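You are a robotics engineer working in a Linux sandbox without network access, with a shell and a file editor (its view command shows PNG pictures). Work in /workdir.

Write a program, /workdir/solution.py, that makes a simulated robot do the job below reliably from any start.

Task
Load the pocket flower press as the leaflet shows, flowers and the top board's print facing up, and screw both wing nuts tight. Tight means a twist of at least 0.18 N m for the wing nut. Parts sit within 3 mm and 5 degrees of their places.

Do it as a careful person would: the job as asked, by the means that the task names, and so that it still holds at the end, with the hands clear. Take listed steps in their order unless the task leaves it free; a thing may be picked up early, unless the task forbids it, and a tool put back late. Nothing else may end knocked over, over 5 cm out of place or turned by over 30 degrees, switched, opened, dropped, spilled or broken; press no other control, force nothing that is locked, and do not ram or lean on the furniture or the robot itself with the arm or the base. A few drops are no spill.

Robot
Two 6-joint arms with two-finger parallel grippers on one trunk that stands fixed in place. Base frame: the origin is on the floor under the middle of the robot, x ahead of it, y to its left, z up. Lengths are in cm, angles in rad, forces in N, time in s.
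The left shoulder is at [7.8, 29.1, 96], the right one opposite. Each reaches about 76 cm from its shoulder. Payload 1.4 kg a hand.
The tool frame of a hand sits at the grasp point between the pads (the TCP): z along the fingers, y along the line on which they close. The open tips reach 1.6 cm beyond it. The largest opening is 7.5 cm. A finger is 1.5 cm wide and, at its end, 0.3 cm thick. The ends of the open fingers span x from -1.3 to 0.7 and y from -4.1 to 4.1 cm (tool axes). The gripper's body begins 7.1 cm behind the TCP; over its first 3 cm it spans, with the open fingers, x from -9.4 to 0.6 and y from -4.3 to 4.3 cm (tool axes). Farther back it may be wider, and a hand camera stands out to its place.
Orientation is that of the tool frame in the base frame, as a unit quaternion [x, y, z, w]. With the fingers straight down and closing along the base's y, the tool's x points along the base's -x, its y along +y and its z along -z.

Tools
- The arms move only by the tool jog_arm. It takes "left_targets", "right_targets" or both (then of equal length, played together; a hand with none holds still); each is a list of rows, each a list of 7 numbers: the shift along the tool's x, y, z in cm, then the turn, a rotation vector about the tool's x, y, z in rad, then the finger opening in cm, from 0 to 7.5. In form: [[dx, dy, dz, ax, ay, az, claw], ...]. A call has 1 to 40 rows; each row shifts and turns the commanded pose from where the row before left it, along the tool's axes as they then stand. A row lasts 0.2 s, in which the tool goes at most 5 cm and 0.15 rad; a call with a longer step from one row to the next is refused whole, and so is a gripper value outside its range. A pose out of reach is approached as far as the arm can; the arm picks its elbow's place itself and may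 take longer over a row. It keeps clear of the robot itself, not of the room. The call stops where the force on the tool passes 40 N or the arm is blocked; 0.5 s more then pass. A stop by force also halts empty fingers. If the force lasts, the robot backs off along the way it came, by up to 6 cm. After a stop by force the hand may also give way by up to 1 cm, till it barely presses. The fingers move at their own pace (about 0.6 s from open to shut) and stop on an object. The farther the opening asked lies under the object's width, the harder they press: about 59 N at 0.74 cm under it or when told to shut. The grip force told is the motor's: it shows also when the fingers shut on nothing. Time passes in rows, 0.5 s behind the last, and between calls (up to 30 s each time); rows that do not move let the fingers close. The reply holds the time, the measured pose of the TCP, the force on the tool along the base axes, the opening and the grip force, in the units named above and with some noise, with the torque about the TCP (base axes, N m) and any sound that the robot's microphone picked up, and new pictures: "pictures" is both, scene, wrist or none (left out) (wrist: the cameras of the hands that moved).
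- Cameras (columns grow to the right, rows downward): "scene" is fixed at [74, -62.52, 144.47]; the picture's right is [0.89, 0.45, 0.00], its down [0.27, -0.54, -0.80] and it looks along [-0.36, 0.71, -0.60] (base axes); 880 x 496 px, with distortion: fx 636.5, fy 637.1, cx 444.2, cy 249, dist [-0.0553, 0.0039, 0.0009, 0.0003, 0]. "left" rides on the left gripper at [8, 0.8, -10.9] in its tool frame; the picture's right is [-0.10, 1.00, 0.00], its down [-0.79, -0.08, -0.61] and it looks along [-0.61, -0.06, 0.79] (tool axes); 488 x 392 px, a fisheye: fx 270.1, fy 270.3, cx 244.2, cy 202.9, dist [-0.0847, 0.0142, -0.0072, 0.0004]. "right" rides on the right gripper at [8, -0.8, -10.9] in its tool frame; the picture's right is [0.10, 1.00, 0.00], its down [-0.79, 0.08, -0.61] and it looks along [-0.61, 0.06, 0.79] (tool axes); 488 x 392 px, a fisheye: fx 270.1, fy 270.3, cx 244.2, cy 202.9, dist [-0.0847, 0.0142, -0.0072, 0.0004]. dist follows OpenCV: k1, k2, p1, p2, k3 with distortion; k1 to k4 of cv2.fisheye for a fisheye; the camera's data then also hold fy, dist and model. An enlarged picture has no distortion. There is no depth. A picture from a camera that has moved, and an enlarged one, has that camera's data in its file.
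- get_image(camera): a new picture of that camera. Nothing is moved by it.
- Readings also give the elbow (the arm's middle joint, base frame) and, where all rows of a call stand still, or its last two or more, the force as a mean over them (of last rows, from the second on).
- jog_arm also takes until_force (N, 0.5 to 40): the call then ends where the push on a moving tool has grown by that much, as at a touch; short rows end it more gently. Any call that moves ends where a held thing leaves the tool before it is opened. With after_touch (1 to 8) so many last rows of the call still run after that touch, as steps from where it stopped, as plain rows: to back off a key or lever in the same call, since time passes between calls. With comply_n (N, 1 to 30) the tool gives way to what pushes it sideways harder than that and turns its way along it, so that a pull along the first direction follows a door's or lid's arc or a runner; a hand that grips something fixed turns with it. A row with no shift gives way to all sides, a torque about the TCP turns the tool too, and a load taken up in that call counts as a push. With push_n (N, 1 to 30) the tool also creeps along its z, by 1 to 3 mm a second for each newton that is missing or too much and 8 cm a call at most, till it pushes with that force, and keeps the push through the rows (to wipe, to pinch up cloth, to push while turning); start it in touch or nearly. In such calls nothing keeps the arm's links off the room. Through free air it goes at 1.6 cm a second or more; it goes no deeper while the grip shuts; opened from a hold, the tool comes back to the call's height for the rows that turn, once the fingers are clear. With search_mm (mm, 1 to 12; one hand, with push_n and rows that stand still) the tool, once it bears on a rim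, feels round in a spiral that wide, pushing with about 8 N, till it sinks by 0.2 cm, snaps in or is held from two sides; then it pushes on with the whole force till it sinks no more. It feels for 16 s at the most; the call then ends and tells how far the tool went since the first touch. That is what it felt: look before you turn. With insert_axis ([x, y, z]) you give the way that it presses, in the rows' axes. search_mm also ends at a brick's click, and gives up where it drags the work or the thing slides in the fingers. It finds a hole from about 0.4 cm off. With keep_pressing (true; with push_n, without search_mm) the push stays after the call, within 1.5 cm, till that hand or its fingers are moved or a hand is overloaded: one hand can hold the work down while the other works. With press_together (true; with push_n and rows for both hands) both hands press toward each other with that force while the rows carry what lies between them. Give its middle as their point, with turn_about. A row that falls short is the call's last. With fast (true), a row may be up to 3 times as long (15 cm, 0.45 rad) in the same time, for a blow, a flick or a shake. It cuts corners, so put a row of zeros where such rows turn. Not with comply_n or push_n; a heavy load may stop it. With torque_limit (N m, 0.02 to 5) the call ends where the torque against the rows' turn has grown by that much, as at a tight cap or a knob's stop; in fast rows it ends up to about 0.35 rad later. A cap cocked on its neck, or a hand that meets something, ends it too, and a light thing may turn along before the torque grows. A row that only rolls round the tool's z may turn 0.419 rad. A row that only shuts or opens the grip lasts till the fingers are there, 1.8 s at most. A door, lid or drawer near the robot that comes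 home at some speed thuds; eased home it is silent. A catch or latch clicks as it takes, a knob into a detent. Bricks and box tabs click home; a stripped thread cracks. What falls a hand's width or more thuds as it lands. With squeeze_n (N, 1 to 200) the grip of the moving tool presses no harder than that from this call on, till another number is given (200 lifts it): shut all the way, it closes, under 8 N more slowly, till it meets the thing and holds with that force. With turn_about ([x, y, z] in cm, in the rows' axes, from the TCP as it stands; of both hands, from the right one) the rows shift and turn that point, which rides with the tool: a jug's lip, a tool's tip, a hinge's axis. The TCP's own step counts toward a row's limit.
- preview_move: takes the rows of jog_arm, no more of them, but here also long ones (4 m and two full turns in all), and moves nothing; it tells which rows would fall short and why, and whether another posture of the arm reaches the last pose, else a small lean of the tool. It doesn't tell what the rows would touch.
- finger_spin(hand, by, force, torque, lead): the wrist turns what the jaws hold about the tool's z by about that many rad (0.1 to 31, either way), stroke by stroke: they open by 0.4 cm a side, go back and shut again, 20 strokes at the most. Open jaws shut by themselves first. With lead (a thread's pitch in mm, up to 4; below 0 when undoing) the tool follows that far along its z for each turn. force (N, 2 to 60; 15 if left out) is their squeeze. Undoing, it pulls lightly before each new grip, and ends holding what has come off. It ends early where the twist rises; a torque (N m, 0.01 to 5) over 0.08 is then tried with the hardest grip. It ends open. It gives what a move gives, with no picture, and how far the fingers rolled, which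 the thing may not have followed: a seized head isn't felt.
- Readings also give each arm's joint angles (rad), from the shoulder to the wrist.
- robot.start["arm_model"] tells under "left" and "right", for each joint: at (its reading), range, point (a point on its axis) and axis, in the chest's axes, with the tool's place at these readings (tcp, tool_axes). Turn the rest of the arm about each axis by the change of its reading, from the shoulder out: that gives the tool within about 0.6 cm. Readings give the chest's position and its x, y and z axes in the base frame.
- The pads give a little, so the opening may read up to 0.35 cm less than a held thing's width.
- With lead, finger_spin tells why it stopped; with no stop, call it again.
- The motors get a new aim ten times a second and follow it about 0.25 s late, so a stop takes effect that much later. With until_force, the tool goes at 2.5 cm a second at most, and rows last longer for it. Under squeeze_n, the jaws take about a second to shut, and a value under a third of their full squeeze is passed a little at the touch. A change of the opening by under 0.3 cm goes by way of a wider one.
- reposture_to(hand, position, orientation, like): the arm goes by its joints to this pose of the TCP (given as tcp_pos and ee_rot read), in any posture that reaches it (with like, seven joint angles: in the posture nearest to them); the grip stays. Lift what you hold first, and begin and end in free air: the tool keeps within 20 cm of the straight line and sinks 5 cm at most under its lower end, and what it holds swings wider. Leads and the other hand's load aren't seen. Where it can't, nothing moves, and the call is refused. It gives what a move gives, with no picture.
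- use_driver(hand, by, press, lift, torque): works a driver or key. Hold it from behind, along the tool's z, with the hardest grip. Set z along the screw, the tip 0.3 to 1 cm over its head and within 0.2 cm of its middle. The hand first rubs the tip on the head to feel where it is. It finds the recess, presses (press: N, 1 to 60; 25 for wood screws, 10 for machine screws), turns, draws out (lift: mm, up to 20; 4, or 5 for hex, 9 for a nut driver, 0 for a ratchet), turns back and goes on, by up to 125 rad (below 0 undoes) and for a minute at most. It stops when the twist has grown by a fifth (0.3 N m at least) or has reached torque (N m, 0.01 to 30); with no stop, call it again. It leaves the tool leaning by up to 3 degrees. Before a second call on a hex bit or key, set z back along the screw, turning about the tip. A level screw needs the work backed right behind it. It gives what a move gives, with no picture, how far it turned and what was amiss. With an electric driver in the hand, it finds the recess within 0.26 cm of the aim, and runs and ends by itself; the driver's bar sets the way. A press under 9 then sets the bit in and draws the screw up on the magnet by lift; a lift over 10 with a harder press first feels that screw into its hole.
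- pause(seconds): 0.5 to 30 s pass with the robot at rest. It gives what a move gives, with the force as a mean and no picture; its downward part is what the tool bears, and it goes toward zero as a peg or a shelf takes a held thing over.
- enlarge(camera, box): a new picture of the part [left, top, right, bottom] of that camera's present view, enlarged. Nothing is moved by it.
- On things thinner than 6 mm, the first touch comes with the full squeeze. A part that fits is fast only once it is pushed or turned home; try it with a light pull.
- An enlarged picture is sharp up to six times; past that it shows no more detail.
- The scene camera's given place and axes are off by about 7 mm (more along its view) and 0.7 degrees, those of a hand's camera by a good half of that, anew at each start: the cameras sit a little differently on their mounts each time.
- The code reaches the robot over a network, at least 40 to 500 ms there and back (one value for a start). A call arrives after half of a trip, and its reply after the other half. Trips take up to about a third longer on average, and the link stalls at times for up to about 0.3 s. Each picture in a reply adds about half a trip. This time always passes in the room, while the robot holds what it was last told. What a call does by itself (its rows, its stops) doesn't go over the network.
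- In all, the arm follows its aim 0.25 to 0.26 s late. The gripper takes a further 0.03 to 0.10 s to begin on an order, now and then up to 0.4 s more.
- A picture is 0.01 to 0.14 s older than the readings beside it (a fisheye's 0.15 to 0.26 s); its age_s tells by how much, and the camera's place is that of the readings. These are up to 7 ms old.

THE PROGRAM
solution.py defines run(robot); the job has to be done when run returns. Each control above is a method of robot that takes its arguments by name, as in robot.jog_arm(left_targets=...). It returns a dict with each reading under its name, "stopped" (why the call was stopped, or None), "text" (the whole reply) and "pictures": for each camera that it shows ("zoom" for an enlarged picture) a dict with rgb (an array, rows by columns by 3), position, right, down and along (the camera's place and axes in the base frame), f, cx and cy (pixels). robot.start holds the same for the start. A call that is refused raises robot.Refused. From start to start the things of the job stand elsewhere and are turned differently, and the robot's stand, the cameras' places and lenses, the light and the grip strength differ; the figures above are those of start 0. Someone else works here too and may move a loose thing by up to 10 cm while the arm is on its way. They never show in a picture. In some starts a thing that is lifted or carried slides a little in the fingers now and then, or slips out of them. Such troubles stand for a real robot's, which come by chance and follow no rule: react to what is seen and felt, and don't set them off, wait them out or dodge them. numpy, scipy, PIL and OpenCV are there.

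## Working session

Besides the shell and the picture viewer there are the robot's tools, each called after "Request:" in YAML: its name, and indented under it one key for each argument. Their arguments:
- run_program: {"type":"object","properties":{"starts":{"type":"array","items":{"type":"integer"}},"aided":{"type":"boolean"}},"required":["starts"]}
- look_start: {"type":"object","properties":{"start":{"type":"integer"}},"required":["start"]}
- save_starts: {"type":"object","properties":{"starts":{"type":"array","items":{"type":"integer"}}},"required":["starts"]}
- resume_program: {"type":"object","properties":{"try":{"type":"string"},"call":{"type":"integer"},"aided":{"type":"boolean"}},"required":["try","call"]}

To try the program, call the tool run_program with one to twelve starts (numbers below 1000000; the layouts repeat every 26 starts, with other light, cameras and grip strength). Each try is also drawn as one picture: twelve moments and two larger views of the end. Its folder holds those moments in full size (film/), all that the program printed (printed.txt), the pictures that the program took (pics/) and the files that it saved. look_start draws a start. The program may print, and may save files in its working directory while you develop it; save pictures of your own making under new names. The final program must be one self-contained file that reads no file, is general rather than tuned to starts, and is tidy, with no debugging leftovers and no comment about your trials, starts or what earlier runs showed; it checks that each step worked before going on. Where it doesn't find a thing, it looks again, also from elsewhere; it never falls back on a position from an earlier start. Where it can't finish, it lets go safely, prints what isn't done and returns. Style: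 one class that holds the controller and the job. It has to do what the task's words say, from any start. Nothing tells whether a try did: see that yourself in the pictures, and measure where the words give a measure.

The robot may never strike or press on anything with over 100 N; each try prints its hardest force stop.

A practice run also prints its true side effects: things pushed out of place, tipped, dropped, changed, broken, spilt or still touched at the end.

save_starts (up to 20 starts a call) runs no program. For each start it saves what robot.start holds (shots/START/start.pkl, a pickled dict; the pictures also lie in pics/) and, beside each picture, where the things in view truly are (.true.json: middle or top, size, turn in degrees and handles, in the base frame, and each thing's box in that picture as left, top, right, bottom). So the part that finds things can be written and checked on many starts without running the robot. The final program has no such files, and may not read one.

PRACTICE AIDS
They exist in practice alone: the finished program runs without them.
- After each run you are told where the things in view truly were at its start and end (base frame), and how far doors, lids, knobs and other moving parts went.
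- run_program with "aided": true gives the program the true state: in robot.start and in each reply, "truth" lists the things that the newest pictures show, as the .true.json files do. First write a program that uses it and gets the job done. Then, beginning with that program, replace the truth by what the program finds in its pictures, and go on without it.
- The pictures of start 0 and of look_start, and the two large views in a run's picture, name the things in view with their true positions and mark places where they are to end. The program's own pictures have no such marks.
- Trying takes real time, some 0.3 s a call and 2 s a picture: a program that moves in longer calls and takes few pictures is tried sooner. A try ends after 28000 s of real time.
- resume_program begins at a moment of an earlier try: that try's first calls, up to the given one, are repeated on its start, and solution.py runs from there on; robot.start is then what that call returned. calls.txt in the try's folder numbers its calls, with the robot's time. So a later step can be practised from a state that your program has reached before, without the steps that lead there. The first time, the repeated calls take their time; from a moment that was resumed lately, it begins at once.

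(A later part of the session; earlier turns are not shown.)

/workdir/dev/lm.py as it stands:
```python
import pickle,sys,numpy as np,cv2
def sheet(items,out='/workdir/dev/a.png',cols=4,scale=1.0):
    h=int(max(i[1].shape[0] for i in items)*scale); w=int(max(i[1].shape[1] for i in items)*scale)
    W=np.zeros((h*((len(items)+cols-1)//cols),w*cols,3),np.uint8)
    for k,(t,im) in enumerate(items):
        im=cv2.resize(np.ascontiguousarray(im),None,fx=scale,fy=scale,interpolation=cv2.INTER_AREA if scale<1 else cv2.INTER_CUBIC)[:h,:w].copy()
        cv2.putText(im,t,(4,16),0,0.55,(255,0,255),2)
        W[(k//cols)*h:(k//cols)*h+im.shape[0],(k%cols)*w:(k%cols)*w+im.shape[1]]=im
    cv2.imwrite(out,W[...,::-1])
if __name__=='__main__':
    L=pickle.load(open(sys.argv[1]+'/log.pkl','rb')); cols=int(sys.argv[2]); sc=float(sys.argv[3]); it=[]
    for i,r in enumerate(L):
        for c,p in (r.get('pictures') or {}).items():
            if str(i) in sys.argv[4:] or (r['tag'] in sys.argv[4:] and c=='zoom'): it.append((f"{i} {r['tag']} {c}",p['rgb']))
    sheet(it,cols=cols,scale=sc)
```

```bash
cd /workdir; cat src/d_shapes.py src/e_find.py
```

```text
# The kit's measures in cm. Each shape's origin is the middle of its top face, x along its length.
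TABLE = 76.0
LENGTH, WIDTH = 16.0, 5.2
HOLE_X, HOLE_RADIUS = 6.6, 0.4
BASE_TOP, BASE_PLATE, BOLT_HEIGHT, BOLT_RADIUS = 2.2, 1.2, 3.6, 0.3
REST_HEIGHT = 1.6
THICKNESS = {"fern": 0.4, "vent": 0.4, "daisy": 0.4, "board": 1.0}
LAYERS = ["fern", "vent", "daisy", "vent", "board"]
BEVEL = 0.06


def bolt_shape(eye, x, bare_from=0.0, weight=2.0):
    foot = np.array([x, 0.0, bare_from])
    tip = np.array([x, 0.0, BOLT_HEIGHT])
    away = tip - eye
    steep = abs(away[2]) > np.hypot(*away[:2])
    edges = [arc(tip - UP * 0.1, BOLT_RADIUS, 20, 0, weight, facing=away) if steep
             else arc(tip, BOLT_RADIUS - 0.1, 16, 0, weight, facing=away, limit=0.4)]
    if np.hypot(*away[:2]) > 0.12 * abs(away[2]) and bare_from < BOLT_HEIGHT - 0.3:
        edges.append(cylinder_sides(eye, foot, BOLT_RADIUS, BOLT_HEIGHT - 0.1 - bare_from, weight / 2))
    return np.vstack(edges)


def press_shape(eye, stack=0.0):
    """The base with its bolts and a stack of this height on it."""
    plate = slab(eye - UP * stack, LENGTH - BEVEL, WIDTH - BEVEL, BASE_PLATE + stack)
    return np.vstack([moved(plate, frame(UP * stack))] + [bolt_shape(eye, x, stack) for x in (-HOLE_X, HOLE_X)])


def card_shape(eye, thickness=0.4):
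    holes = [arc(np.array([x, 0.0, 0.0]), HOLE_RADIUS, 20, 0, 1.5, sense=-1) for x in (-HOLE_X, HOLE_X)]
    return np.vstack([slab(eye, LENGTH - BEVEL / 2, WIDTH - BEVEL / 2, thickness), *holes])


def finger_shape(opening):
    """The fingers' outline in the tool frame, as the hand's camera sees it."""
    edges = []
    for side in (1, -1):
        def at(x, out, z):
            return x, side * (opening / 2 + out), z
        edges += [line(at(0.7, 0.215, 0.8), at(0.7, 0.5, -0.8), (0, side, 0), 0.0, 1, 0.11),
                  line(at(0.7, 0.69, -1.6), at(0.7, 2.02, -4.8), (0, side, 0), 0.3, 1, 0.19),
                  line(at(-1.346, 0, 0.8), at(-3.689, 0, -2.8), (0, -side, 0), 0.0, 1, 0.15),
                  line(at(0.7, -0.05, 1.17), at(0.7, 0.2, 1.17), (0, 0, 1), 0.0, 1, 0.049)]
    return np.vstack(edges)


def hand_bodies(opening, margin):
    """Convex bodies in the tool frame that enclose the fingers and the gripper's front."""
    bodies = [box((-9.4, 0.7), (-6.3, 6.3), (-6.3 + margin, -11.0))]
    for side in (1, -1):
        inner = opening / 2 - margin
        rings = [box((-back - margin, 0.7 + margin), (side * inner, side * (opening / 2 + out + margin)), (z,))
                 for back, out, z in ((0.7, 0.3, 1.5 + margin), (2.8, 0.6, -1.3), (6.0, 2.3, -5.2), (7.0, 2.3, -7.0))]
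        bodies += [np.vstack(pair) for pair in zip(rings, rings[1:])]
    return bodies


def top_down(view, pose, xs, ys):
    """The picture as it falls on the xy plane of `pose` (rows along y), and where it is valid."""
    points = apply(pose, np.dstack([*np.meshgrid(xs, ys), np.zeros((len(ys), len(xs)))]))
    pixels = project(view, points)
    valid = np.all((pixels > 1) & (pixels < view.size - 2), -1) & ((points - view.pose[:3, 3]) @ view.pose[:3, 2] > 1)
    if view.hidden is not None:
        valid &= sample(view.hidden, pixels) < 0.05
    return tones(np.log(sample(view.image, pixels))), valid


def find_plates(view, middle, radius, length, width, grain=0.2, slack=0.2, count=10):
    """Level poses of plain-bordered rectangles round `middle`, best first, each with its score."""
    axis = np.arange(-radius, radius + grain / 2, grain)
    image, valid = top_down(view, frame(middle), axis, axis)
    valid = cv2.erode(valid.astype(np.float32), np.ones((5, 5)))
    image = cv2.GaussianBlur(image, (0, 0), 0.7)
    gy, gx = np.gradient(image, axis=(0, 1))
    xx, xy, yy = ((a * b).sum(2) for a, b in ((gx, gx), (gx, gy), (gy, gy)))
    usual = cv2.GaussianBlur(np.sqrt(xx + yy) * valid, (0, 0), 4 / grain) / (cv2.GaussianBlur(valid, (0, 0), 4 / grain) + 1e-6)
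    floor = (0.5 * usual) ** 2 + 1e-5
    layers = np.dstack([xx, xy, yy, floor])
    size, cells = len(axis), lambda cm: max(1, int(round(cm / grain)))
    best, best_yaw = np.zeros((size, size), np.float32), np.zeros((size, size), np.float32)

    def pair(edge, busy, span, gap):
        """Scores of two parallel edges that run along the rows, `gap` apart, with plain bands inside them."""
        edge, calm = (cv2.blur(a, (cells(span) | 1, 1)) for a in (edge, 1 - busy))
        calm = cv2.blur(calm, (1, cells(0.4) | 1))
        sides = [cv2.dilate(edge * np.roll(calm, s * cells(0.7), 0), np.ones((2 * cells(slack + 0.01 * gap) + 1, 1))) for s in (1, -1)]
        return np.roll(sides[0], -cells(gap / 2), 0), np.roll(sides[1], cells(gap / 2), 0)

    for yaw in np.radians(np.arange(-90, 90, 3)):
        spin = cv2.getRotationMatrix2D(((size - 1) / 2, (size - 1) / 2), np.degrees(yaw), 1.0)
        xx, xy, yy, floor = cv2.split(cv2.warpAffine(layers, spin, (size, size)))
        shown = cv2.warpAffine(valid, spin, (size, size))
        c, s = np.float32(np.cos(yaw)), np.float32(np.sin(yaw))
        along = c * c * xx + 2 * c * s * xy + s * s * yy
        across, floor = xx + yy - along, floor + 1e-9
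        busy = (xx + yy) / (xx + yy + floor) * shown + 0.4 * (1 - shown)
        blind = 0.3 * (1 - shown)
        sides = pair(across / (across + 3 * along + floor) * shown + blind, busy, length - 1.5, width)
        ends = pair((along / (along + 3 * across + floor) * shown + blind).T.copy(), busy.T.copy(), width - 1.2, length)
        score = np.maximum(sides[0] * sides[1], 0) ** 0.3 * np.maximum(ends[0] * ends[1], 0).T ** 0.2
        score = cv2.warpAffine(score, spin, (size, size), flags=cv2.WARP_INVERSE_MAP | cv2.INTER_LINEAR)
        score = cv2.blur(score, (2 * cells(slack) + 1,) * 2)
        best_yaw[score > best] = yaw
        best = np.maximum(best, score)
    x, y = np.meshgrid(axis, axis)
    best[np.hypot(x, y) > radius - length / 2] = 0
    found = []
    while len(found) < count and best.max() > 0:
        at = np.unravel_index(best.argmax(), best.shape)
        yaw = best_yaw[at]
        found.append(Record(pose=level(middle + np.array([x[at], y[at], 0]), yaw), score=float(best[at])))
        dx, dy = x - x[at], y - y[at]
        best[(np.abs(dx * np.cos(yaw) + dy * np.sin(yaw)) < length / 2) & (np.abs(dy * np.cos(yaw) - dx * np.sin(yaw)) < width * 0.75)] = 0
    return found


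def print_shares(view, pose):
    """How much of a plate's face is greener, yellower or browner than its own border, and the border's tones."""
    xs, ys = np.arange(-5.4, 5.5, 0.1), np.arange(-2.3, 2.31, 0.1)
    patch, valid = top_down(view, pose, xs, ys)
    rim = np.abs(ys) > 2.05
    valid = valid[~rim] & valid[rim].all(0)
    if valid.mean() < 0.3:
        return None
    border = ndimage.median_filter(np.median(patch[rim], 0), (11, 1), mode="nearest")
    light, red, yellow = (patch[~rim] - border)[valid].T
    return Record(green=np.mean((red < -0.3) & (light < -0.15)), yellow=np.mean((yellow > 0.7) & (red > 0)),
                  brown=np.mean((light < -0.2) & (red > 0.1) & (np.abs(yellow) < 0.7)),
                  plain=np.mean((np.abs(red) < 0.15) & (np.abs(yellow) < 0.2)), border=np.median(border, 0))


def plate_shape(kind, stack=0.0):
    return (lambda eye: press_shape(eye, stack)) if kind == "press" else (lambda eye: card_shape(eye, THICKNESS[kind]))


def face_kind(view, pose):
    """Which print a plate's face bears; "plain" for bare wood or card."""
    face = print_shares(view, pose)
    if face is None:
        return None
    if face.green > 0.22:
        return "fern"
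    if face.yellow > 0.05 and face.border[2] < 0.25:
        return "daisy"
    if face.border[2] > 0.12:
        return "board" if face.brown > 0.14 else "plain" if face.plain > 0.88 else None
    return None


def marks_seen(fit):
    """The share of a fit's holes or bolts that lies on edges."""
    marks = fit.outline[:, 10] > 1 if fit.quality else np.zeros(0, bool)
    return fit.near[marks].mean() if marks.any() else 0.0


def identify(view, guess, spread):
    """Name and place the plate that lies about at `guess`, or return None."""
    fits = {kind: fit_shape([view], plate_shape(kind), guess, spread, (10, 4, 3)) for kind in ("press", "vent", "board")}
    best = max(fits, key=lambda kind: fits[kind].quality + 0.3 * marks_seen(fits[kind]))
    face = face_kind(view, fits[best].pose)
    kind = ("press" if best == "press" else "vent") if face == "plain" else face
    fit = fits.get(kind, fits["vent"])
    if kind is None or marks_seen(fit) < 0.6 or fit.quality < (0.55 if kind == "vent" else 0.42):
        return None
    return Record(kind=kind, pose=fit.pose, merit=(fit.quality + marks_seen(fit)) * min(1.0, 0.5 + fit.shown))
```

```bash
cd /workdir; cat src/g_core.py
```

```text
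FRICTION = np.array([4.5, 14.0, 10.0, 6.0, 8.0, 6.5]) / 1000    # rad by which each joint trails its command
PLAY = 0.0031                                                   # rad of slack between the first motor and the arm
OPEN = 7.5
CARRY = 86.0                                                    # tool height that clears everything on the table
CARD_SQUEEZE = 8.0


class Unfinished(Exception):
    """A step of the job that could not be done."""


class FlowerPress:
    """Drives both arms and loads the press."""

    def __init__(self, robot):
        self.robot = robot
        self.left, self.right = self.arms = [self.make_arm(robot.start, side) for side in ("left", "right")]
        self.seen = []
        self.press = None
        self.stack = 0.0

    # ---- arm state -------------------------------------------------------------------------------------------

    @staticmethod
    def make_arm(start, side):
        arm = arm_geometry(start["arm_model"][side], np.array(start["chest position"]))
        arm.side, arm.hub = side, arm.points[0] * [1, 1, 0]
        arm.read, arm.swivel, arm.aim = arm.at.copy(), arm.at[0], arm.at.copy()
        arm.opening = arm.width = min(start[side + "_width"], OPEN)
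        arm.camera = make_view(start["pictures"][side])
        arm.given_mount = arm.mount = inverse(arm.tool) @ arm.camera.pose
        arm.offsets, arm.zoom, arm.calibrated, arm.held = np.zeros(6), 1.0, False, None
        return arm

    @staticmethod
    def linked(arm):
        """The motors' readings, with the first joint where its slack has left it."""
        return np.r_[arm.swivel, arm.read[1:]]

    def tool(self, arm):
        """Where the tool truly is."""
        return forward(arm, self.linked(arm) + arm.offsets)

    @staticmethod
    def aimed(arm):
        return forward(arm, arm.aim + arm.offsets)

    @staticmethod
    def margin(arm, pose):
        """How far the joints stay from their limits at a true tool pose; negative if it is out of reach."""
        joints, margin = joints_for(arm, pose)
        return min(margin, joints_for(arm, forward(arm, joints - arm.offsets))[1])

    @staticmethod
    def note_joints(arm, joints):
        arm.read = joints
        arm.swivel = np.clip(arm.swivel, joints[0] - PLAY, joints[0] + PLAY)

    def note_readings(self, reply):
        weights = np.r_[[80.0] * 3, [800.0] * 3]
        for arm in self.arms:
            joints = np.array(reply[arm.side + "_joint angles"])[JOINTS]
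            pose, jacobian = forward(arm, joints, True)
            told = frame(reply[arm.side + "_tcp_pos"], Rotation.from_quat(reply[arm.side + "_ee_rot"]).as_matrix())
            rows = jacobian * weights[:, None]
            finer = np.linalg.solve(rows.T @ rows + np.eye(6) * 1700 ** 2, rows.T @ (difference(told, pose) * weights))
            self.note_joints(arm, joints + finer)
            arm.width = reply[arm.side + "_width"]

    # ---- motion ----------------------------------------------------------------------------------------------

    def jog(self, arm, aims, openings=None, **options):
        """Send joint aims (as the motors read them), one a row. Returns False if the robot stopped early."""
        openings = np.clip(np.broadcast_to(arm.opening if openings is None else openings, len(aims)), 0, OPEN)
        for first in range(0, len(aims), 40):
            rows, before = [], forward(arm, arm.aim)
            for aim, opening in zip(aims[first:first + 40], openings[first:]):
                pose = forward(arm, aim)
                step, before = inverse(before) @ pose, pose
                rows.append([*step[:3, 3].tolist(), *turn_vector(step[:3, :3]).tolist(), float(opening)])
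                arm.swivel = np.clip(arm.swivel, aim[0] - PLAY - FRICTION[0], aim[0] + PLAY + FRICTION[0])
                arm.aim, arm.opening = aim, opening
            reply = self.robot.jog_arm(**{arm.side + "_targets": rows}, **options)
            self.note_readings(reply)
            if reply["stopped"] or "out of reach" in reply["text"]:
                arm.aim = arm.read.copy()
                return False
        return True

    @staticmethod
    def line_to(arm, start, goal, pace=1.0):
        """Joint aims that take the tool along a straight line, starting and ending gently."""
        end = joints_for(arm, goal)[0] - arm.offsets
        first, last = forward(arm, start), forward(arm, end)
        way = difference(last, first)
        size = max(np.linalg.norm(way[:3]) / 2.5, np.linalg.norm(way[3:]) / 0.08, np.abs(end - start).max() / 0.085)
        shares = np.linspace(0, 1, int(np.ceil(size / pace + 0.5)) + 1)[1:]
        aims = []
        for share in shares ** 2 * (3 - 2 * shares):
            rough = start + (end - start) * share
            joints, margin = joints_for(arm, frame(first[:3, 3] + way[:3] * share, forward(arm, rough)[:3, :3]))
            aims.append(joints if margin > 0 else rough)
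        return aims

    def move(self, arm, *goals, opening=None, pace=1.0):
        """Go through true tool poses in straight lines, leading each joint by its friction at the end."""
        aims = [arm.aim]
        for goal in goals:
            start = aims[-1]
            aims += self.line_to(arm, start, goal, pace)
        end = aims[-1]
        lead = np.clip((end - (start if len(goals) > 1 else arm.read)) / 0.004, -1, 1) * FRICTION
        aims[-1] = end + lead
        return self.jog(arm, aims[1:] + [end + lead, end], opening)

    def settle(self, arm, goal, point=(0, 0, 0), tolerance=(0.05, 0.15, 0.02, 0.005), tries=10):
        """Nudge the joints until a point of the tool is at its goal.

        `tolerance` is sideways and upward (cm), then of tilt and heading (rad). The wrist takes the small errors.
        """
        scale = np.array(tolerance)[[0, 0, 1, 2, 2, 3]]
        effort, point = np.ones(6), frame(point)
        for _ in range(tries):
            pose, jacobian = forward(arm, self.linked(arm) + arm.offsets, True)
            jacobian[:3] += np.cross(jacobian[3:].T, apply(pose, point[:3, 3]) - pose[:3, 3]).T
            error = difference(goal @ point, pose @ point) / scale
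            if np.abs(error).max() < 1:
                return True
            weights = np.where(np.abs(error) < 0.7, [2, 2, 0.3, 0.3, 0.3, 1], [2, 2, 1, 1, 1, 1])
            rows = jacobian / scale[:, None] * weights[:, None]
            change = np.linalg.solve(rows.T @ rows + np.diag([60, 20, 20, 10, 10, 10]) ** 2, rows.T @ (error * weights))
            active = np.abs(change) > [0.004, 0.003, 0.004, 0.0008, 0.0008, 0.002]
            rows = rows * active
            change = np.linalg.solve(rows.T @ rows + np.eye(6) * 25, rows.T @ (error * weights))
            before, end = arm.read, arm.read + change
            if active[0]:
                end[0] = arm.swivel + change[0] + PLAY * np.sign(change[0])
            push = end + np.sign(change) * FRICTION * effort * active
            if not self.jog(arm, [push, push, end]):
                return False
            done = (arm.read - before)[active] / (end - before)[active]
            effort[active] *= np.where(done < 0.4, 1.3, np.where(done > 1.6, 0.7, 1.0))
        return False

    def grip(self, arm, opening, squeeze=None):
        options = {} if squeeze is None else {"squeeze_n": squeeze}
        self.jog(arm, [arm.aim] * 3, opening, **options)

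    @staticmethod
    def bearing(arm, point):
        """Direction and distance of a point from the arm's upright axis."""
        way = np.asarray(point)[:2] - arm.hub[:2]
        return np.arctan2(way[1], way[0]), np.hypot(*way)

    @staticmethod
    def polar(arm, bearing, distance, height):
        return arm.hub + [distance * np.cos(bearing), distance * np.sin(bearing), height]

    def leaning(self, arm, position, heading, pitch=0.0, roll=0.0):
        """The most upright hand pose at a position that the arm reaches, or None."""
        for lean in np.arange(pitch, np.radians(56), 0.04):
            pose = hand_pose(position, heading, lean, roll)
            if self.margin(arm, pose) > 0.08:
                return pose
        return None

    def within_reach(self, arm, pose):
        """The pose, drawn toward the arm's axis as far as needed to reach it."""
        inward = unit((arm.hub - pose[:3, 3]) * [1, 1, 0])
        for step in np.arange(0, 25, 0.5):
            if self.margin(arm, shifted(pose, inward * step)) > 0.03:
                return shifted(pose, inward * step)
        return pose

    def travel(self, arm, goal, opening=None):
        """Go to a pose over the things on the table; a wide swing is made with the arm drawn in."""
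        def raised(pose):
            return self.within_reach(arm, shifted(pose, UP * max(0.0, CARRY - pose[2, 3])))

        start = self.aimed(arm)
        if np.linalg.norm((goal - start)[:2, 3]) < 2.0:
            return self.move(arm, goal, opening=opening)
        (first, near), (last, far) = self.bearing(arm, start[:3, 3]), self.bearing(arm, goal[:3, 3])
        stops = [raised(start)] if start[2, 3] < CARRY - 0.5 else []
        if abs(last - first) > 0.35:
            halfway = forward(arm, (arm.aim + joints_for(arm, goal)[0]) / 2)
            distance = max(min(near, far) - 16 * min(abs(last - first), 0.7), 27.0)
            stops.append(self.within_reach(arm, frame(self.polar(arm, (first + last) / 2, distance, max(CARRY + 1, halfway[2, 3])), halfway[:3, :3])))
        stops += [raised(goal), goal] if goal[2, 3] < CARRY - 0.5 else [goal]
        return self.move(arm, *stops, opening=opening)

    def park(self, arm):
        bearing = 0.3 if arm is self.left else -0.7
        self.travel(arm, hand_pose(self.polar(arm, bearing, 25, 96), bearing))

    # ---- seeing ----------------------------------------------------------------------------------------------

    def posed(self, arm, view):
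        """Give a hand's picture the place and focal length that the calibration now tells."""
        view.tool = forward(arm, view.joints + arm.offsets)
        view.pose, view.focal = view.tool @ arm.mount, view.given_focal * arm.zoom
        return view

    def look(self, arm, points=None):
        """A picture from the hand's camera, enlarged round the points, with the hand itself masked."""
        area = None
        if points is not None:
            camera = Record(**{**vars(arm.camera), "pose": self.tool(arm) @ arm.mount})
            pixels = np.clip(project(camera, points), 0, camera.size)
            middle, half = (pixels.min(0) + pixels.max(0)) / 2, max(np.ptp(pixels, axis=0).max() / 2, 42)
            area = [*np.maximum(middle - half, 0).tolist(), *np.minimum(middle + half, camera.size).tolist()]
        reply = self.robot.enlarge(camera=arm.side, box=area) if area else self.robot.get_image(camera=arm.side)
        view = make_view(reply["pictures"]["zoom" if area else arm.side])
        self.note_joints(arm, joints_for(arm, view.pose @ inverse(arm.given_mount))[0])
        view.joints, view.given_focal, view.opening = self.linked(arm), view.focal, arm.width
        self.posed(arm, view)
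        for body in hand_bodies(arm.width, 0.12 if arm.calibrated else 0.3):
            cover(view, apply(view.tool, body))
        return view

    def fit(self, view, shape, guess, spread, reaches):
        return fit_shape([view], shape, guess, spread, reaches)

    def fit_fingers(self, arm, view):
        bare = Record(**{**vars(view), "pose": np.eye(4), "hidden": None})
        return self.fit(bare, lambda eye: finger_shape(view.opening), inverse(arm.mount), [0.5] * 3 + [0.001] * 3, (16, 5, 3))

    def plates_in(self, view, middle, radius, rough=False):
        """Every plate of the kit that a picture shows round a point."""
        spread = [0.6, 0.4, 0.6, 0.06, 0.06, 0.05] if rough else [0.5, 0.4, 0.5, 0.015, 0.015, 0.04]
        middle = np.r_[middle[:2], TABLE + 2.1]
        candidates = find_plates(view, middle, radius, LENGTH, WIDTH, slack=0.3 if rough else 0.2, count=9)
        found = (identify(view, candidate.pose, spread) for candidate in candidates if candidate.score > 0.22)
        return [plate for plate in found if plate]

    def remember(self, plates):
        for plate in sorted(plates, key=lambda plate: -plate.merit):
            if all(np.linalg.norm((plate.pose - other.pose)[:2, 3]) > 4.0 for other in self.seen):
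                self.seen.append(plate)

    def lookout(self, arm, bearing, pitch=0.3):
        """A wide picture of the table from above, with the arm drawn in."""
        self.travel(arm, hand_pose(self.polar(arm, bearing, 33, 98), bearing, pitch))
        return self.look(arm)

    # ---- calibration -----------------------------------------------------------------------------------------

    def adjust(self, arm, fingers, sightings, target, spread):
        """Solve for joint offsets, camera mount, focal length and the target's level pose from matched edges."""
        def equations(fit, noise):
            weights = np.sqrt(fit.near * fit.outline[:, 10]) / noise
            basis, triangle = np.linalg.qr(fit.slopes * weights[:, None])
            return triangle, basis.T @ (fit.miss * weights)

        def residuals(x):
            mount, place = nudged(arm.given_mount, x[6:12]), target @ level([x[13], x[14], 0], x[15])
            parts = [x / prior]
            for (triangle, miss), fit in finger_terms:
                parts.append(triangle @ np.r_[step_between(fit.pose, inverse(mount)), x[12] - np.log(fit.zoom)] - miss)
            for (triangle, miss), whiten, view, fit in sight_terms:
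                seen = inverse(forward(arm, view.joints + x[:6]) @ mount) @ place
                parts.append(whiten @ (triangle @ np.r_[step_between(fit.relative, seen), x[12] - np.log(fit.zoom)] - miss))
            return np.concatenate(parts)

        prior = np.r_[[0.03] * 5, 0.06, 0.4, 0.4, 0.6, [0.007] * 3, 0.015, spread]
        finger_terms, sight_terms = [(equations(fit, 1.0), fit) for fit in fingers], []
        for view, fit in sightings:
            triangle, miss = equations(fit, 1.5)
            pose, jacobian = forward(arm, view.joints + arm.offsets, True)
            jacobian[:3] += np.cross(jacobian[3:].T, fit.pose[:3, 3] - pose[:3, 3]).T
            wobble = triangle[:, :6] @ np.kron(np.eye(2), fit.pose[:3, :3].T) @ jacobian * 0.001
            whiten = np.linalg.inv(np.linalg.cholesky(np.eye(7) + wobble @ wobble.T))
            sight_terms.append(((triangle, miss), whiten, view, fit))
        start = np.r_[arm.offsets, step_between(arm.given_mount, arm.mount), np.log(arm.zoom), 0, 0, 0]
        result = least_squares(residuals, start, x_scale=prior, loss="soft_l1", f_scale=2.0, max_nfev=15)
        x = result.x
        arm.offsets, arm.mount, arm.zoom = x[:6], nudged(arm.given_mount, x[6:12]), np.exp(x[12])
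        misfit = np.sqrt(np.mean(result.fun[16 + 7 * len(fingers):].reshape(-1, 7) ** 2, 1))
        return target @ level([x[13], x[14], 0], x[15]), misfit

    def viewpoint(self, arm, target, swing, pitch, roll, distance):
        """A hand pose from which the target shows ahead of the fingers, or None if the arm can't get there."""
        heading = self.bearing(arm, target)[0] + swing
        for lean in np.arange(pitch, 0.7, 0.05):
            pose = hand_pose((0, 0, 0), heading, lean, roll)
            pose[:3, 3] = target - apply(pose, np.array([8.0, 0, -11]) + distance * unit(np.array([-0.33, 0, 1])))
            pose[2, 3] = max(pose[2, 3], CARRY)
            if self.margin(arm, pose) > 0.1:
                return pose
        return None

    def sight_press(self, view, guess, spread, rough):
        """Fit the press near a guess; a rough guess is first improved by looking for its rectangle."""
        guesses = [guess]
        if rough:
            plates = find_plates(view, guess[:3, 3] + UP * self.stack, 15, LENGTH, WIDTH, 0.15, 0.35, 2)
            guesses = [level(plate.pose[:3, 3] - UP * self.stack, yaw_of(guess) + wrap(yaw_of(plate.pose) - yaw_of(guess), np.pi))
                       for plate in plates] + guesses
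        fits = [self.fit(view, plate_shape("press", self.stack), guess, spread, (24, 10, 4) if rough else (10, 4)) for guess in guesses]
        fit = max(fits, key=lambda fit: fit.quality + marks_seen(fit))
        return fit if fit.quality > 0.45 and marks_seen(fit) > 0.55 else None

    def calibrate(self, arm):
        """Find the arm's joint offsets and its camera's true mount and lens from views of the press and the fingers."""
        def stamped(view, fit):
            fit.zoom, fit.relative = arm.zoom, inverse(view.pose) @ fit.pose
            return fit

        known = any(other.calibrated for other in self.arms)
        target = level(np.r_[self.press[:2, 3], TABLE + BASE_TOP], yaw_of(self.press))
        spread = [0.2, 0.2, 0.02] if known else [3.0, 3.0, 0.2]
        place, sightings, fingers = target, [], []
        for swing, pitch, roll, distance in ((0, 0.1, 0, 27), (0, 0.5, 0, 30), (-0.9, 0.2, 0.2, 24), (-0.4, 0.1, -0.25, 23),
                                             (0.1, 0.25, 0.25, 22), (0.7, 0.15, -0.1, 25), (0.3, 0.3, 0.1, 26), (0, 0, 0, 22)):
            mirror = 1 if arm is self.left else -1
            pose = self.viewpoint(arm, place[:3, 3], swing * mirror, pitch, roll * mirror, distance)
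            if pose is None:
                continue
            self.travel(arm, pose, OPEN)
            if not fingers:
                view = self.look(arm, apply(self.tool(arm), box((0.7,), (-6.5, 6.5), (2, -5))))
                fingers = [stamped(view, fit) for fit in [self.fit_fingers(arm, view)] if fit.quality > 0.6]
            rough = len(sightings) < 3
            margin = 4.0 if not sightings else 1.5
            view = self.look(arm, apply(place, box((-8 - margin, 8 + margin), (-3 - margin, 3 + margin), (0, 3))))
            fit = self.sight_press(view, place, [0.6] * 3 + [0.05] * 3 if rough else [0.4] * 3 + [0.02] * 3, rough)
            if fit:
                sightings.append((view, stamped(view, fit)))
                place, misfit = self.adjust(arm, fingers, sightings, target, spread)
        for _ in range(2):
            views = [self.posed(arm, view) for view, _ in sightings]
            fits = [self.sight_press(view, place, [0.1] * 3 + [0.003] * 3, False) for view in views]
            sightings = [(view, stamped(view, fit)) for view, fit in zip(views, fits) if fit]
            if len(sightings) < 5 or not fingers:
                return False
            place, misfit = self.adjust(arm, fingers, sightings, target, spread)
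        self.press, arm.calibrated, arm.misfit = place, np.sum(misfit < 2.5) >= 5, misfit
        return arm.calibrated

    def survey(self):
        """Find the press, calibrate the left arm on it and note where the plates lie."""
        arm, views = self.left, []
        self.park(self.right)
        for bearing in (-0.55, -0.8, -0.25, 0.1):
            views.append(self.lookout(arm, bearing))
            plates = self.plates_in(views[-1], self.polar(arm, bearing, 45, 0), 34, rough=True)
            for press in sorted((plate for plate in plates if plate.kind == "press"), key=lambda plate: -plate.merit):
                self.press = press.pose
                if self.calibrate(arm):
                    self.remember(self.plates_in(self.posed(arm, views[-1]), self.polar(arm, bearing, 48, 0), 38))
                    return
        raise Unfinished("the base of the press was not found")
```

```bash
cd /workdir; cat src/h_cards.py dev/harness.py dev/e6.py dev/fits.py dev/vis.py
```

```text
    # ---- cards and top board ---------------------------------------------------------------------------------

    def search(self, kind):
        """Look over the table until a plate of this kind shows. Earlier sightings of the kind are forgotten."""
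        self.seen = [plate for plate in self.seen if plate.kind != kind]
        likely = (0.25, -0.1, -0.5, -0.85, 0.55) if kind in ("daisy", "board") else (-0.55, -0.8, -0.3, 0.1, -1.05)
        for pitch in (0.3, 0.55, 0.05):
            for bearing in likely:
                view = self.lookout(self.left, bearing, pitch)
                plates = self.plates_in(view, self.polar(self.left, bearing, 40 + 25 * pitch, 0), 38)
                self.remember(plate for plate in plates if (plate.kind == "press") != self.off_press(plate.pose) or plate.kind == kind == "press")
                if any(plate.kind == kind for plate in self.seen):
                    return
        raise Unfinished(f"the {kind} was not found")

    def off_press(self, pose):
        return np.linalg.norm((pose - self.press)[:2, 3]) > 2.5

    def facing(self, arm, pose):
        """The same plate pose with its x pointing away from the arm."""
        away = np.cos(yaw_of(pose) - self.bearing(arm, pose[:3, 3])[0]) >= 0
        return pose if away else pose @ level((0, 0, 0), np.pi)

    @staticmethod
    def holding(spot, pitch, depth, heading=0.0, roll=0.0):
        """The tool pose that has a spot between the pads and the shorter fingertip `depth` below it."""
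        pose = hand_pose((0, 0, 0), heading, pitch, roll)
        along = 1.6 - (depth - 0.62 * np.sin(pitch)) / np.cos(pitch)
        return shifted(pose, spot - apply(pose, (0, 0, along)))

    def card_grips(self, arm, card, thickness):
        """Ways to take a card, plainest first: the pose to come down in, the pose to close in, the card's pose then."""
        side = np.sign(wrap(self.bearing(arm, card[:3, 3])[0] - yaw_of(card)))
        room = card[2, 3] - thickness / 2 - TABLE
        depth = min(0.55 + thickness / 8, room)
        options = [(pitch + 1.5 * roll + 0.9 * slant + 2.5 * back, *np.radians([pitch, roll, slant]), back)
                   for pitch in range(12, 56, 3) for roll in ((0, 6, 11) if room > 1.5 else (0,))
                   for slant in (0, 15, 27) for back in (3.0, 5.0, 6.0, 7.0) if back < 7.3 - slant / 20]
        for _, pitch, roll, slant, back in sorted(options):
            spot = np.array([-back, 0, -thickness / 2])
            dip = depth + WIDTH / 2 * np.sin(roll) * 0.9
            first = card @ self.holding(spot, pitch, dip, side * slant, side * roll)
            if self.margin(arm, first) < 0.05 or self.margin(arm, shifted(first, UP * 2)) < 0.01:
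                continue
            turned = card @ level((0, 0, 0), side * slant)
            last = turned @ self.holding(spot, pitch, dip, 0, side * roll)
            placed = self.facing(arm, self.press) @ inverse(turned) @ last
            if min(self.margin(arm, shifted(placed, UP * height)) for height in (0, 5)) > 0.08:
                yield Record(first=first, last=last, card=turned, slant=slant, pitch=pitch, roll=roll, back=back)

    def sight_card(self, arm, kind, guess):
        """The pose of a card that lies near `guess`, or None."""
        view = self.look(arm, apply(guess, box((-10, 10), (-4.5, 4.5), (0, -1))))
        fit = self.fit(view, plate_shape(kind), guess, [0.5, 0.4, 0.3, 0.015, 0.015, 0.04], (24, 8, 4))
        wanted = "plain" if kind == "vent" else kind
        if fit.quality > 0.45 and marks_seen(fit) > 0.6 and face_kind(view, fit.pose) == wanted:
            return fit.pose
        plates = [plate for plate in self.plates_in(self.look(arm), guess[:3, 3], 22) if plate.kind == kind and self.off_press(plate.pose)]
        return min(plates, key=lambda plate: np.linalg.norm((plate.pose - guess)[:2, 3])).pose if plates else None

    def take_card(self, arm, kind):
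        """Grip a card across its width and lift it. Returns whether it is in the hand."""
        if not any(plate.kind == kind for plate in self.seen):
            self.search(kind)
        plate = max((plate for plate in self.seen if plate.kind == kind), key=lambda plate: plate.merit)
        self.seen.remove(plate)
        card, steady = level(plate.pose[:3, 3], yaw_of(plate.pose)), False
        for _ in range(4):
            card = self.facing(arm, card)
            grip = next(self.card_grips(arm, card, THICKNESS[kind]), None)
            if grip is None:
                raise Unfinished(f"the {kind} lies out of reach")
            if steady:
                break
            self.travel(arm, self.within_reach(arm, shifted(grip.first, UP * 6)), OPEN)
            guess, card = card, self.sight_card(arm, kind, card)
            if card is None:
                return False
            steady = np.linalg.norm((card - guess)[:2, 3]) < 2.0
        self.grip_used = grip
        self.move(arm, shifted(grip.first, UP * 2))
        self.settle(arm, shifted(grip.first, UP * 2), tolerance=(0.15, 0.4, 0.02, 0.015), tries=3)
        self.move(arm, grip.first, pace=0.5)
        self.settle(arm, grip.first, tolerance=(0.2, 0.12, 0.02, 0.02), tries=4)
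        if grip.slant:
            aims = self.line_to(arm, arm.aim, grip.last, 0.2)
            self.jog(arm, aims, np.linspace(OPEN, WIDTH + 0.8, len(aims)))
        self.grip(arm, 0.0, CARD_SQUEEZE)
        if not WIDTH - 0.5 < arm.width < WIDTH + 0.5:
            self.grip(arm, OPEN)
            self.move(arm, self.within_reach(arm, shifted(grip.last, UP * 6)))
            return False
        arm.held = Record(kind=kind, pose=inverse(self.tool(arm)) @ grip.card)
        self.move(arm, shifted(grip.last, UP * 1.5), self.within_reach(arm, shifted(grip.last, UP * 6)), pace=0.7)
        return self.see_card(arm, [0.4, 0.3, 0.3, 0.04, 0.06, 0.04], (30, 10, 4)) is not None

    def see_card(self, arm, spread, reaches, also=()):
        """Measure how the card lies in the fingers. Returns the picture with the card masked, or None if it's gone."""
        thickness = THICKNESS[arm.held.kind]
        corners = box((-8.1, 8.1), (-2.7, 2.7), (0.05, -thickness - 0.05))
        view = self.look(arm, np.vstack([apply(self.tool(arm) @ arm.held.pose, corners * 1.1), *also]))
        fit = self.fit(view, plate_shape(arm.held.kind), view.tool @ arm.held.pose, spread, reaches)
        if fit.quality < 0.45 or marks_seen(fit) < 0.4:
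            return None
        arm.held.pose = inverse(view.tool) @ fit.pose
        cover(view, apply(fit.pose, corners))
        return view

    def lower_over_bolt(self, arm, goal, point):
        """Bring a held part from above down past the bolt's tip; `goal` is the tool's pose as the two just meet."""
        self.move(arm, shifted(goal, UP * 0.45), pace=0.5)
        self.settle(arm, shifted(goal, UP * 0.35), point, (0.04, 0.12, 0.02, 0.004))
        for height in (0.12, -0.12, -0.4):
            self.settle(arm, shifted(goal, UP * height), point, (0.05, 0.1, 0.03, 0.005), tries=4 if height > 0 else 3)
        return apply(self.tool(arm), point)[2] < apply(goal, point)[2] - 0.25

    def thread_card(self, arm):
        """Pass the held card over both bolts and let go of it on the stack."""
        thickness, outline = THICKNESS[arm.held.kind], box((-9, 9), (-3.6, 3.6), (0, 4))

        def tool_for(height, aside=0.0):
            return self.press @ frame((0, aside, height + thickness)) @ inverse(arm.held.pose)

        for _ in range(4):
            self.press = self.facing(arm, self.press)
            inward = -np.sign(self.press[0, 1])
            self.travel(arm, tool_for(BOLT_HEIGHT + 2.0, 8.5 * inward))
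            view = self.see_card(arm, [0.3, 0.2, 0.3, 0.03, 0.05, 0.02], (16, 6, 4), [apply(self.press, outline)])
            if view is None:
                return False
            fit = self.sight_press(view, self.press, [0.3, 0.3, 0.1, 0.003, 0.003, 0.03], False)
            if fit is None:
                raise Unfinished("press lost")
            self.press = fit.pose
            self.move(arm, tool_for(BOLT_HEIGHT + 0.9))
            view = self.see_card(arm, [0.2, 0.1, 0.2, 0.02, 0.03, 0.01], (10, 4), [apply(self.press, outline)])
            if view is None:
                return False
            fit = self.fit(view, plate_shape("press", self.stack), self.press, [0.05, 0.05, 0.03, 0.001, 0.001, 0.002], (6, 4))
            self.near_fit = (self.press, fit)
            if self.lower_over_bolt(arm, tool_for(BOLT_HEIGHT), arm.held.pose[:3, 3]):
                self.move(arm, tool_for(self.stack + 0.35), pace=0.3)
                self.let_go = self.tool(arm) @ arm.held.pose
                self.grip(arm, OPEN)
                self.move(arm, shifted(self.aimed(arm), UP * 7))
                arm.held = None
                return True
            self.move(arm, tool_for(BOLT_HEIGHT + 2.0))
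        raise Unfinished("could not thread")

    def lay(self, kind):
        arm = self.left
        for _ in range(4):
            if self.take_card(arm, kind) and self.thread_card(arm):
                self.stack += THICKNESS[kind]
                view = self.look(arm, apply(self.press, box((-9.5, 9.5), (-4, 4), (0, 4))))
                fit = self.sight_press(view, self.press, [0.3, 0.3, 0.1, 0.003, 0.003, 0.03], False)
                if fit:
                    self.press = fit.pose
                return
            raise Unfinished("dev stop")


# ================= development harness =================
import pickle, copy, traceback, os
np.set_printoptions(precision=2, suppress=True, linewidth=220)
D = np.radians
class Rec:
    def __init__(s, robot): s.r = robot; s.start = robot.start; s.Refused = robot.Refused; s.log = []; s.n = 0; s.truth = robot.start.get('truth'); s.last = robot.start
    def __getattr__(s, name):
        def f(**k):
            r = getattr(s.r, name)(**k); s.n += 1
            s.log.append(dict({a: b for a, b in r.items() if a != 'pictures'}, call=(name, k), n=s.n))
            if 'clock' in r: s.last = r
            if r.get('truth'): s.truth = r['truth']
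            ex = [l for l in r['text'].split('\n') if l and not l.startswith(('left', 'right_', 'right j', 'chest', 'clock', 'truth')) and 'times; it has' not in l]
            if ex: print('   >>', s.n, name, ex)
            return r
        return f
def P(T): return '(%.2f %.2f %.2f | %.1f %.1f %.1f)' % (*T[:3, 3], *np.degrees([np.arcsin(T[2, 1]), -np.arcsin(T[2, 0]), yaw_of(T)]))
class Dev(FlowerPress):
    def __init__(s, robot):
        FlowerPress.__init__(s, Rec(robot)); s.dev = Record(fits=[], points={}, settles=[], t0=time.process_time())
    def say(s, *a): print('%d t%.0f' % (s.robot.n, s.robot.last['clock']), *a, flush=True)
    def fit(s, view, shape, guess, spread, reaches):
        f = FlowerPress.fit(s, view, shape, guess, spread, reaches)
        s.dev.fits.append(Record(n=s.robot.n, who=traceback.extract_stack(limit=3)[0].name+'/'+traceback.extract_stack(limit=3)[1].name, view=Record(**{**vars(view), 'image': None, 'hidden': None if view.hidden is None else view.hidden.astype(np.uint8)}), guess=guess, spread=spread, reaches=reaches, fit=f))
        return f
    def settle(s, arm, goal, point=(0, 0, 0), *a, **k):
        n = s.robot.n; e0 = difference(goal @ frame(point), s.tool(arm) @ frame(point))
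        r = FlowerPress.settle(s, arm, goal, point, *a, **k); e = difference(goal @ frame(point), s.tool(arm) @ frame(point))
        s.dev.settles.append((n, s.robot.n - n, r, e0, e)); return r
    def checkpoint(s, name):
        s.dev.points[name] = (s.robot.n, copy.deepcopy({k: v for k, v in vars(s).items() if k not in ('robot', 'dev')})); s.say('CHECKPOINT', name)
    def restore(s, run, name):
        n, state = pickle.load(open(f'/workdir/runs/{run}/log.pkl', 'rb'))['points'][name]; vars(s).update(state); s.robot.n = n
    def true(s, name): return [t for t in s.robot.truth or [] if t['name'] == name]
    def save(s):
        print('cpu %.0f calls %d clock %.0f' % (time.process_time() - s.dev.t0, s.robot.n, s.robot.last['clock']))
        pickle.dump(dict(log=s.robot.log, fits=s.dev.fits, points=s.dev.points, settles=s.dev.settles), open('log.pkl', 'wb'))
    def take_card(s, arm, kind):
        r = FlowerPress.take_card(s, arm, kind); g = getattr(s, 'grip_used', None)
        s.say('take', kind, r, g and 'pitch %.0f roll %.0f slant %.0f back %.1f' % (*np.degrees([g.pitch, g.roll, g.slant]), g.back), 'w', arm.width, s.robot.last[arm.side+'_finger_force'], 'inhand', arm.held and step_between(inverse(g.last) @ g.card, arm.held.pose) * [1, 1, 1, 57, 57, 57]); return r
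    def lower_over_bolt(s, arm, goal, point, *a):
        k = len(s.dev.settles); r = FlowerPress.lower_over_bolt(s, arm, goal, point, *a)
        nf = getattr(s, 'near_fit', None)
        s.say('lower', r, 'near', nf and step_between(nf[0], nf[1].pose)[[0, 1, 5]] * [10, 10, 57], nf and round(nf[1].quality, 2), *[(n, (e[:3] * 10).round(1).tolist()) for _, n, _, _, e in s.dev.settles[k:]]); return r
def run(robot):
    s=Dev(robot)
    try:
        s.survey()
        for i,k in enumerate(LAYERS):
            s.checkpoint('card%d'%i); p=s.press; s.lay(k); s.say('laid',k,'let go',P(s.let_go),'press',P(s.press))
        s.checkpoint('stacked')
    except Unfinished as e: s.say('UNFINISHED',e)
    finally: s.save()
# usage: fits.py RUN cols scale selector...   (selector: call number, a-b range, or name substring)
from vis import *
def overlay(f,k=1):
    v=f.view; im=cv2.resize(v.rgb,None,fx=k,fy=k,interpolation=cv2.INTER_CUBIC).copy()
    if v.hidden is not None:
        c,_=cv2.findContours(cv2.resize(v.hidden,None,fx=k,fy=k,interpolation=cv2.INTER_NEAREST),cv2.RETR_LIST,cv2.CHAIN_APPROX_SIMPLE); cv2.drawContours(im,c,-1,(0,90,255),1)
    if f.fit.quality:
        for (u,w),n in zip((project(v,apply(f.fit.pose,f.fit.outline[:,:3]))+.5)*k-.5,f.fit.near):
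            cv2.circle(im,(int(u*8),int(w*8)),7,(0,255,0) if n>.4 else (255,0,255),-1,cv2.LINE_AA,3)
    return im
if __name__=='__main__':
    L=load(sys.argv[1]); it=[]
    def sel(f):
        for a in sys.argv[4:]:
            if a.isdigit(): ok=f.n==int(a)
            elif a[0].isdigit(): lo,hi=map(int,a.split('-')); ok=lo<=f.n<=hi
            else: ok=a in f.who
            if ok: return True
    last={}
    for f in L['fits']:
        if sel(f):
            key=(f.view.rgb.sum(),f.who.split('/')[1])
            if key not in last or f.fit.quality>=last[key].fit.quality-.02: last[key]=f
    k=float(sys.argv[3])
    sheet([('%d %s q%.2f m%.2f'%(f.n,f.who.split('/')[1][:14],f.fit.quality,marks_seen(f.fit)),overlay(f,k)) for f in last.values()],cols=int(sys.argv[2]))
import glob,pickle,sys
for f in sorted(glob.glob('/workdir/src/[a-f]_*.py')): exec(compile(open(f).read(),f,'exec'))
from lm import sheet
np.set_printoptions(precision=2,suppress=True,linewidth=200)
def draw(view,shape,pose,img=None,col=(255,0,255),k=1):
    img=cv2.resize(view.rgb,None,fx=k,fy=k,interpolation=cv2.INTER_CUBIC) if img is None else img
    o=shape(apply(inverse(pose),view.pose[:3,3]))
    for u,v in (project(view,apply(pose,o[:,:3]))+0.5)*k-0.5:
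        if abs(u)<5000 and abs(v)<5000: cv2.circle(img,(int(round(u*8)),int(round(v*8))),6,col,-1,cv2.LINE_AA,3)
    return img
def load(d): return pickle.load(open(f'/workdir/runs/{d}/log.pkl','rb'))
def tcp(r,h): s=r['state']; return frame(s[h+'_tcp_pos'],Rotation.from_quat(s[h+'_ee_rot']).as_matrix())
def ortho(view,pose,x0,x1,y0,y1,res=0.01,plane='xy',off=0,grid=0.5):
    a,b=np.meshgrid(np.arange(x0,x1,res),np.arange(y1,y0,-res))
    P={'xy':np.dstack([a,b,a*0+off]),'xz':np.dstack([a,a*0+off,b]),'yz':np.dstack([a*0+off,a,b])}[plane]
    im=sample(view.rgb,project(view,apply(pose,P))).copy()
    im=(255*(im/max(np.percentile(im,99),1)).clip(0,1)**0.8).astype(np.uint8)
    for g in np.arange(np.ceil(x0/grid)*grid,x1,grid):
        u=int(round((g-x0)/res)); im[::4,min(u,im.shape[1]-1)]=(0,255,255); cv2.putText(im,'%g'%round(g,2),(u+1,im.shape[0]-3),0,0.35,(255,255,255),1)
    for g in np.arange(np.ceil(y0/grid)*grid,y1,grid):
        v=int(round((y1-g)/res)); im[min(v,im.shape[0]-1),::4]=(0,255,255); cv2.putText(im,'%g'%round(g,2),(1,v-2),0,0.35,(255,255,255),1)
    return im
def png(path):
    import json
    p=json.load(open(path+'.json')); p['rgb']=cv2.imread(path+'.png')[...,::-1].copy(); return make_view(p)
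```

```bash
cd /workdir/dev; cat ../runs/009_start2/printed.txt; cat ../runs/009_start21/printed.txt; python fits.py 009_start2 3 1.3 28-70
```

```text
   >> 3 get_image ['taken']
20 t40 CHECKPOINT card0
32 t64 take fern True pitch 30 roll 0 slant 0 back 3.0 w 5.18 7.2 inhand [ 0.52  0.02  0.82 -1.4  -0.43  0.33]
51 t93 lower True near [-0.22  0.12 -0.04] 0.67 (5, [-0.3, -0.3, 0.5]) (4, [-0.7, 1.1, -0.4]) (2, [0.5, -0.4, 0.3]) (3, [-0.1, 0.4, -0.1])
55 t100 laid fern let go (43.21 5.88 79.67 | -0.1 -0.4 -46.1) press (43.01 6.06 78.31 | -0.4 -0.1 -46.4)
55 t100 CHECKPOINT card1
65 t116 take vent True pitch 12 roll 0 slant 0 back 3.0 w 5.15 10.2 inhand [-0.01  0.   -0.04 -0.55  0.14 -0.02]
67 t121 UNFINISHED press lost
cpu 10 calls 67 clock 121
   >> 3 get_image ['taken']
20 t41 CHECKPOINT card0
31 t64 take fern True pitch 18 roll 0 slant 0 back 6.0 w 5.18 6.7 inhand [ 0.29 -0.02  0.35  0.06 -0.21 -0.3 ]
33 t70 UNFINISHED press lost
cpu 9 calls 33 clock 70
```

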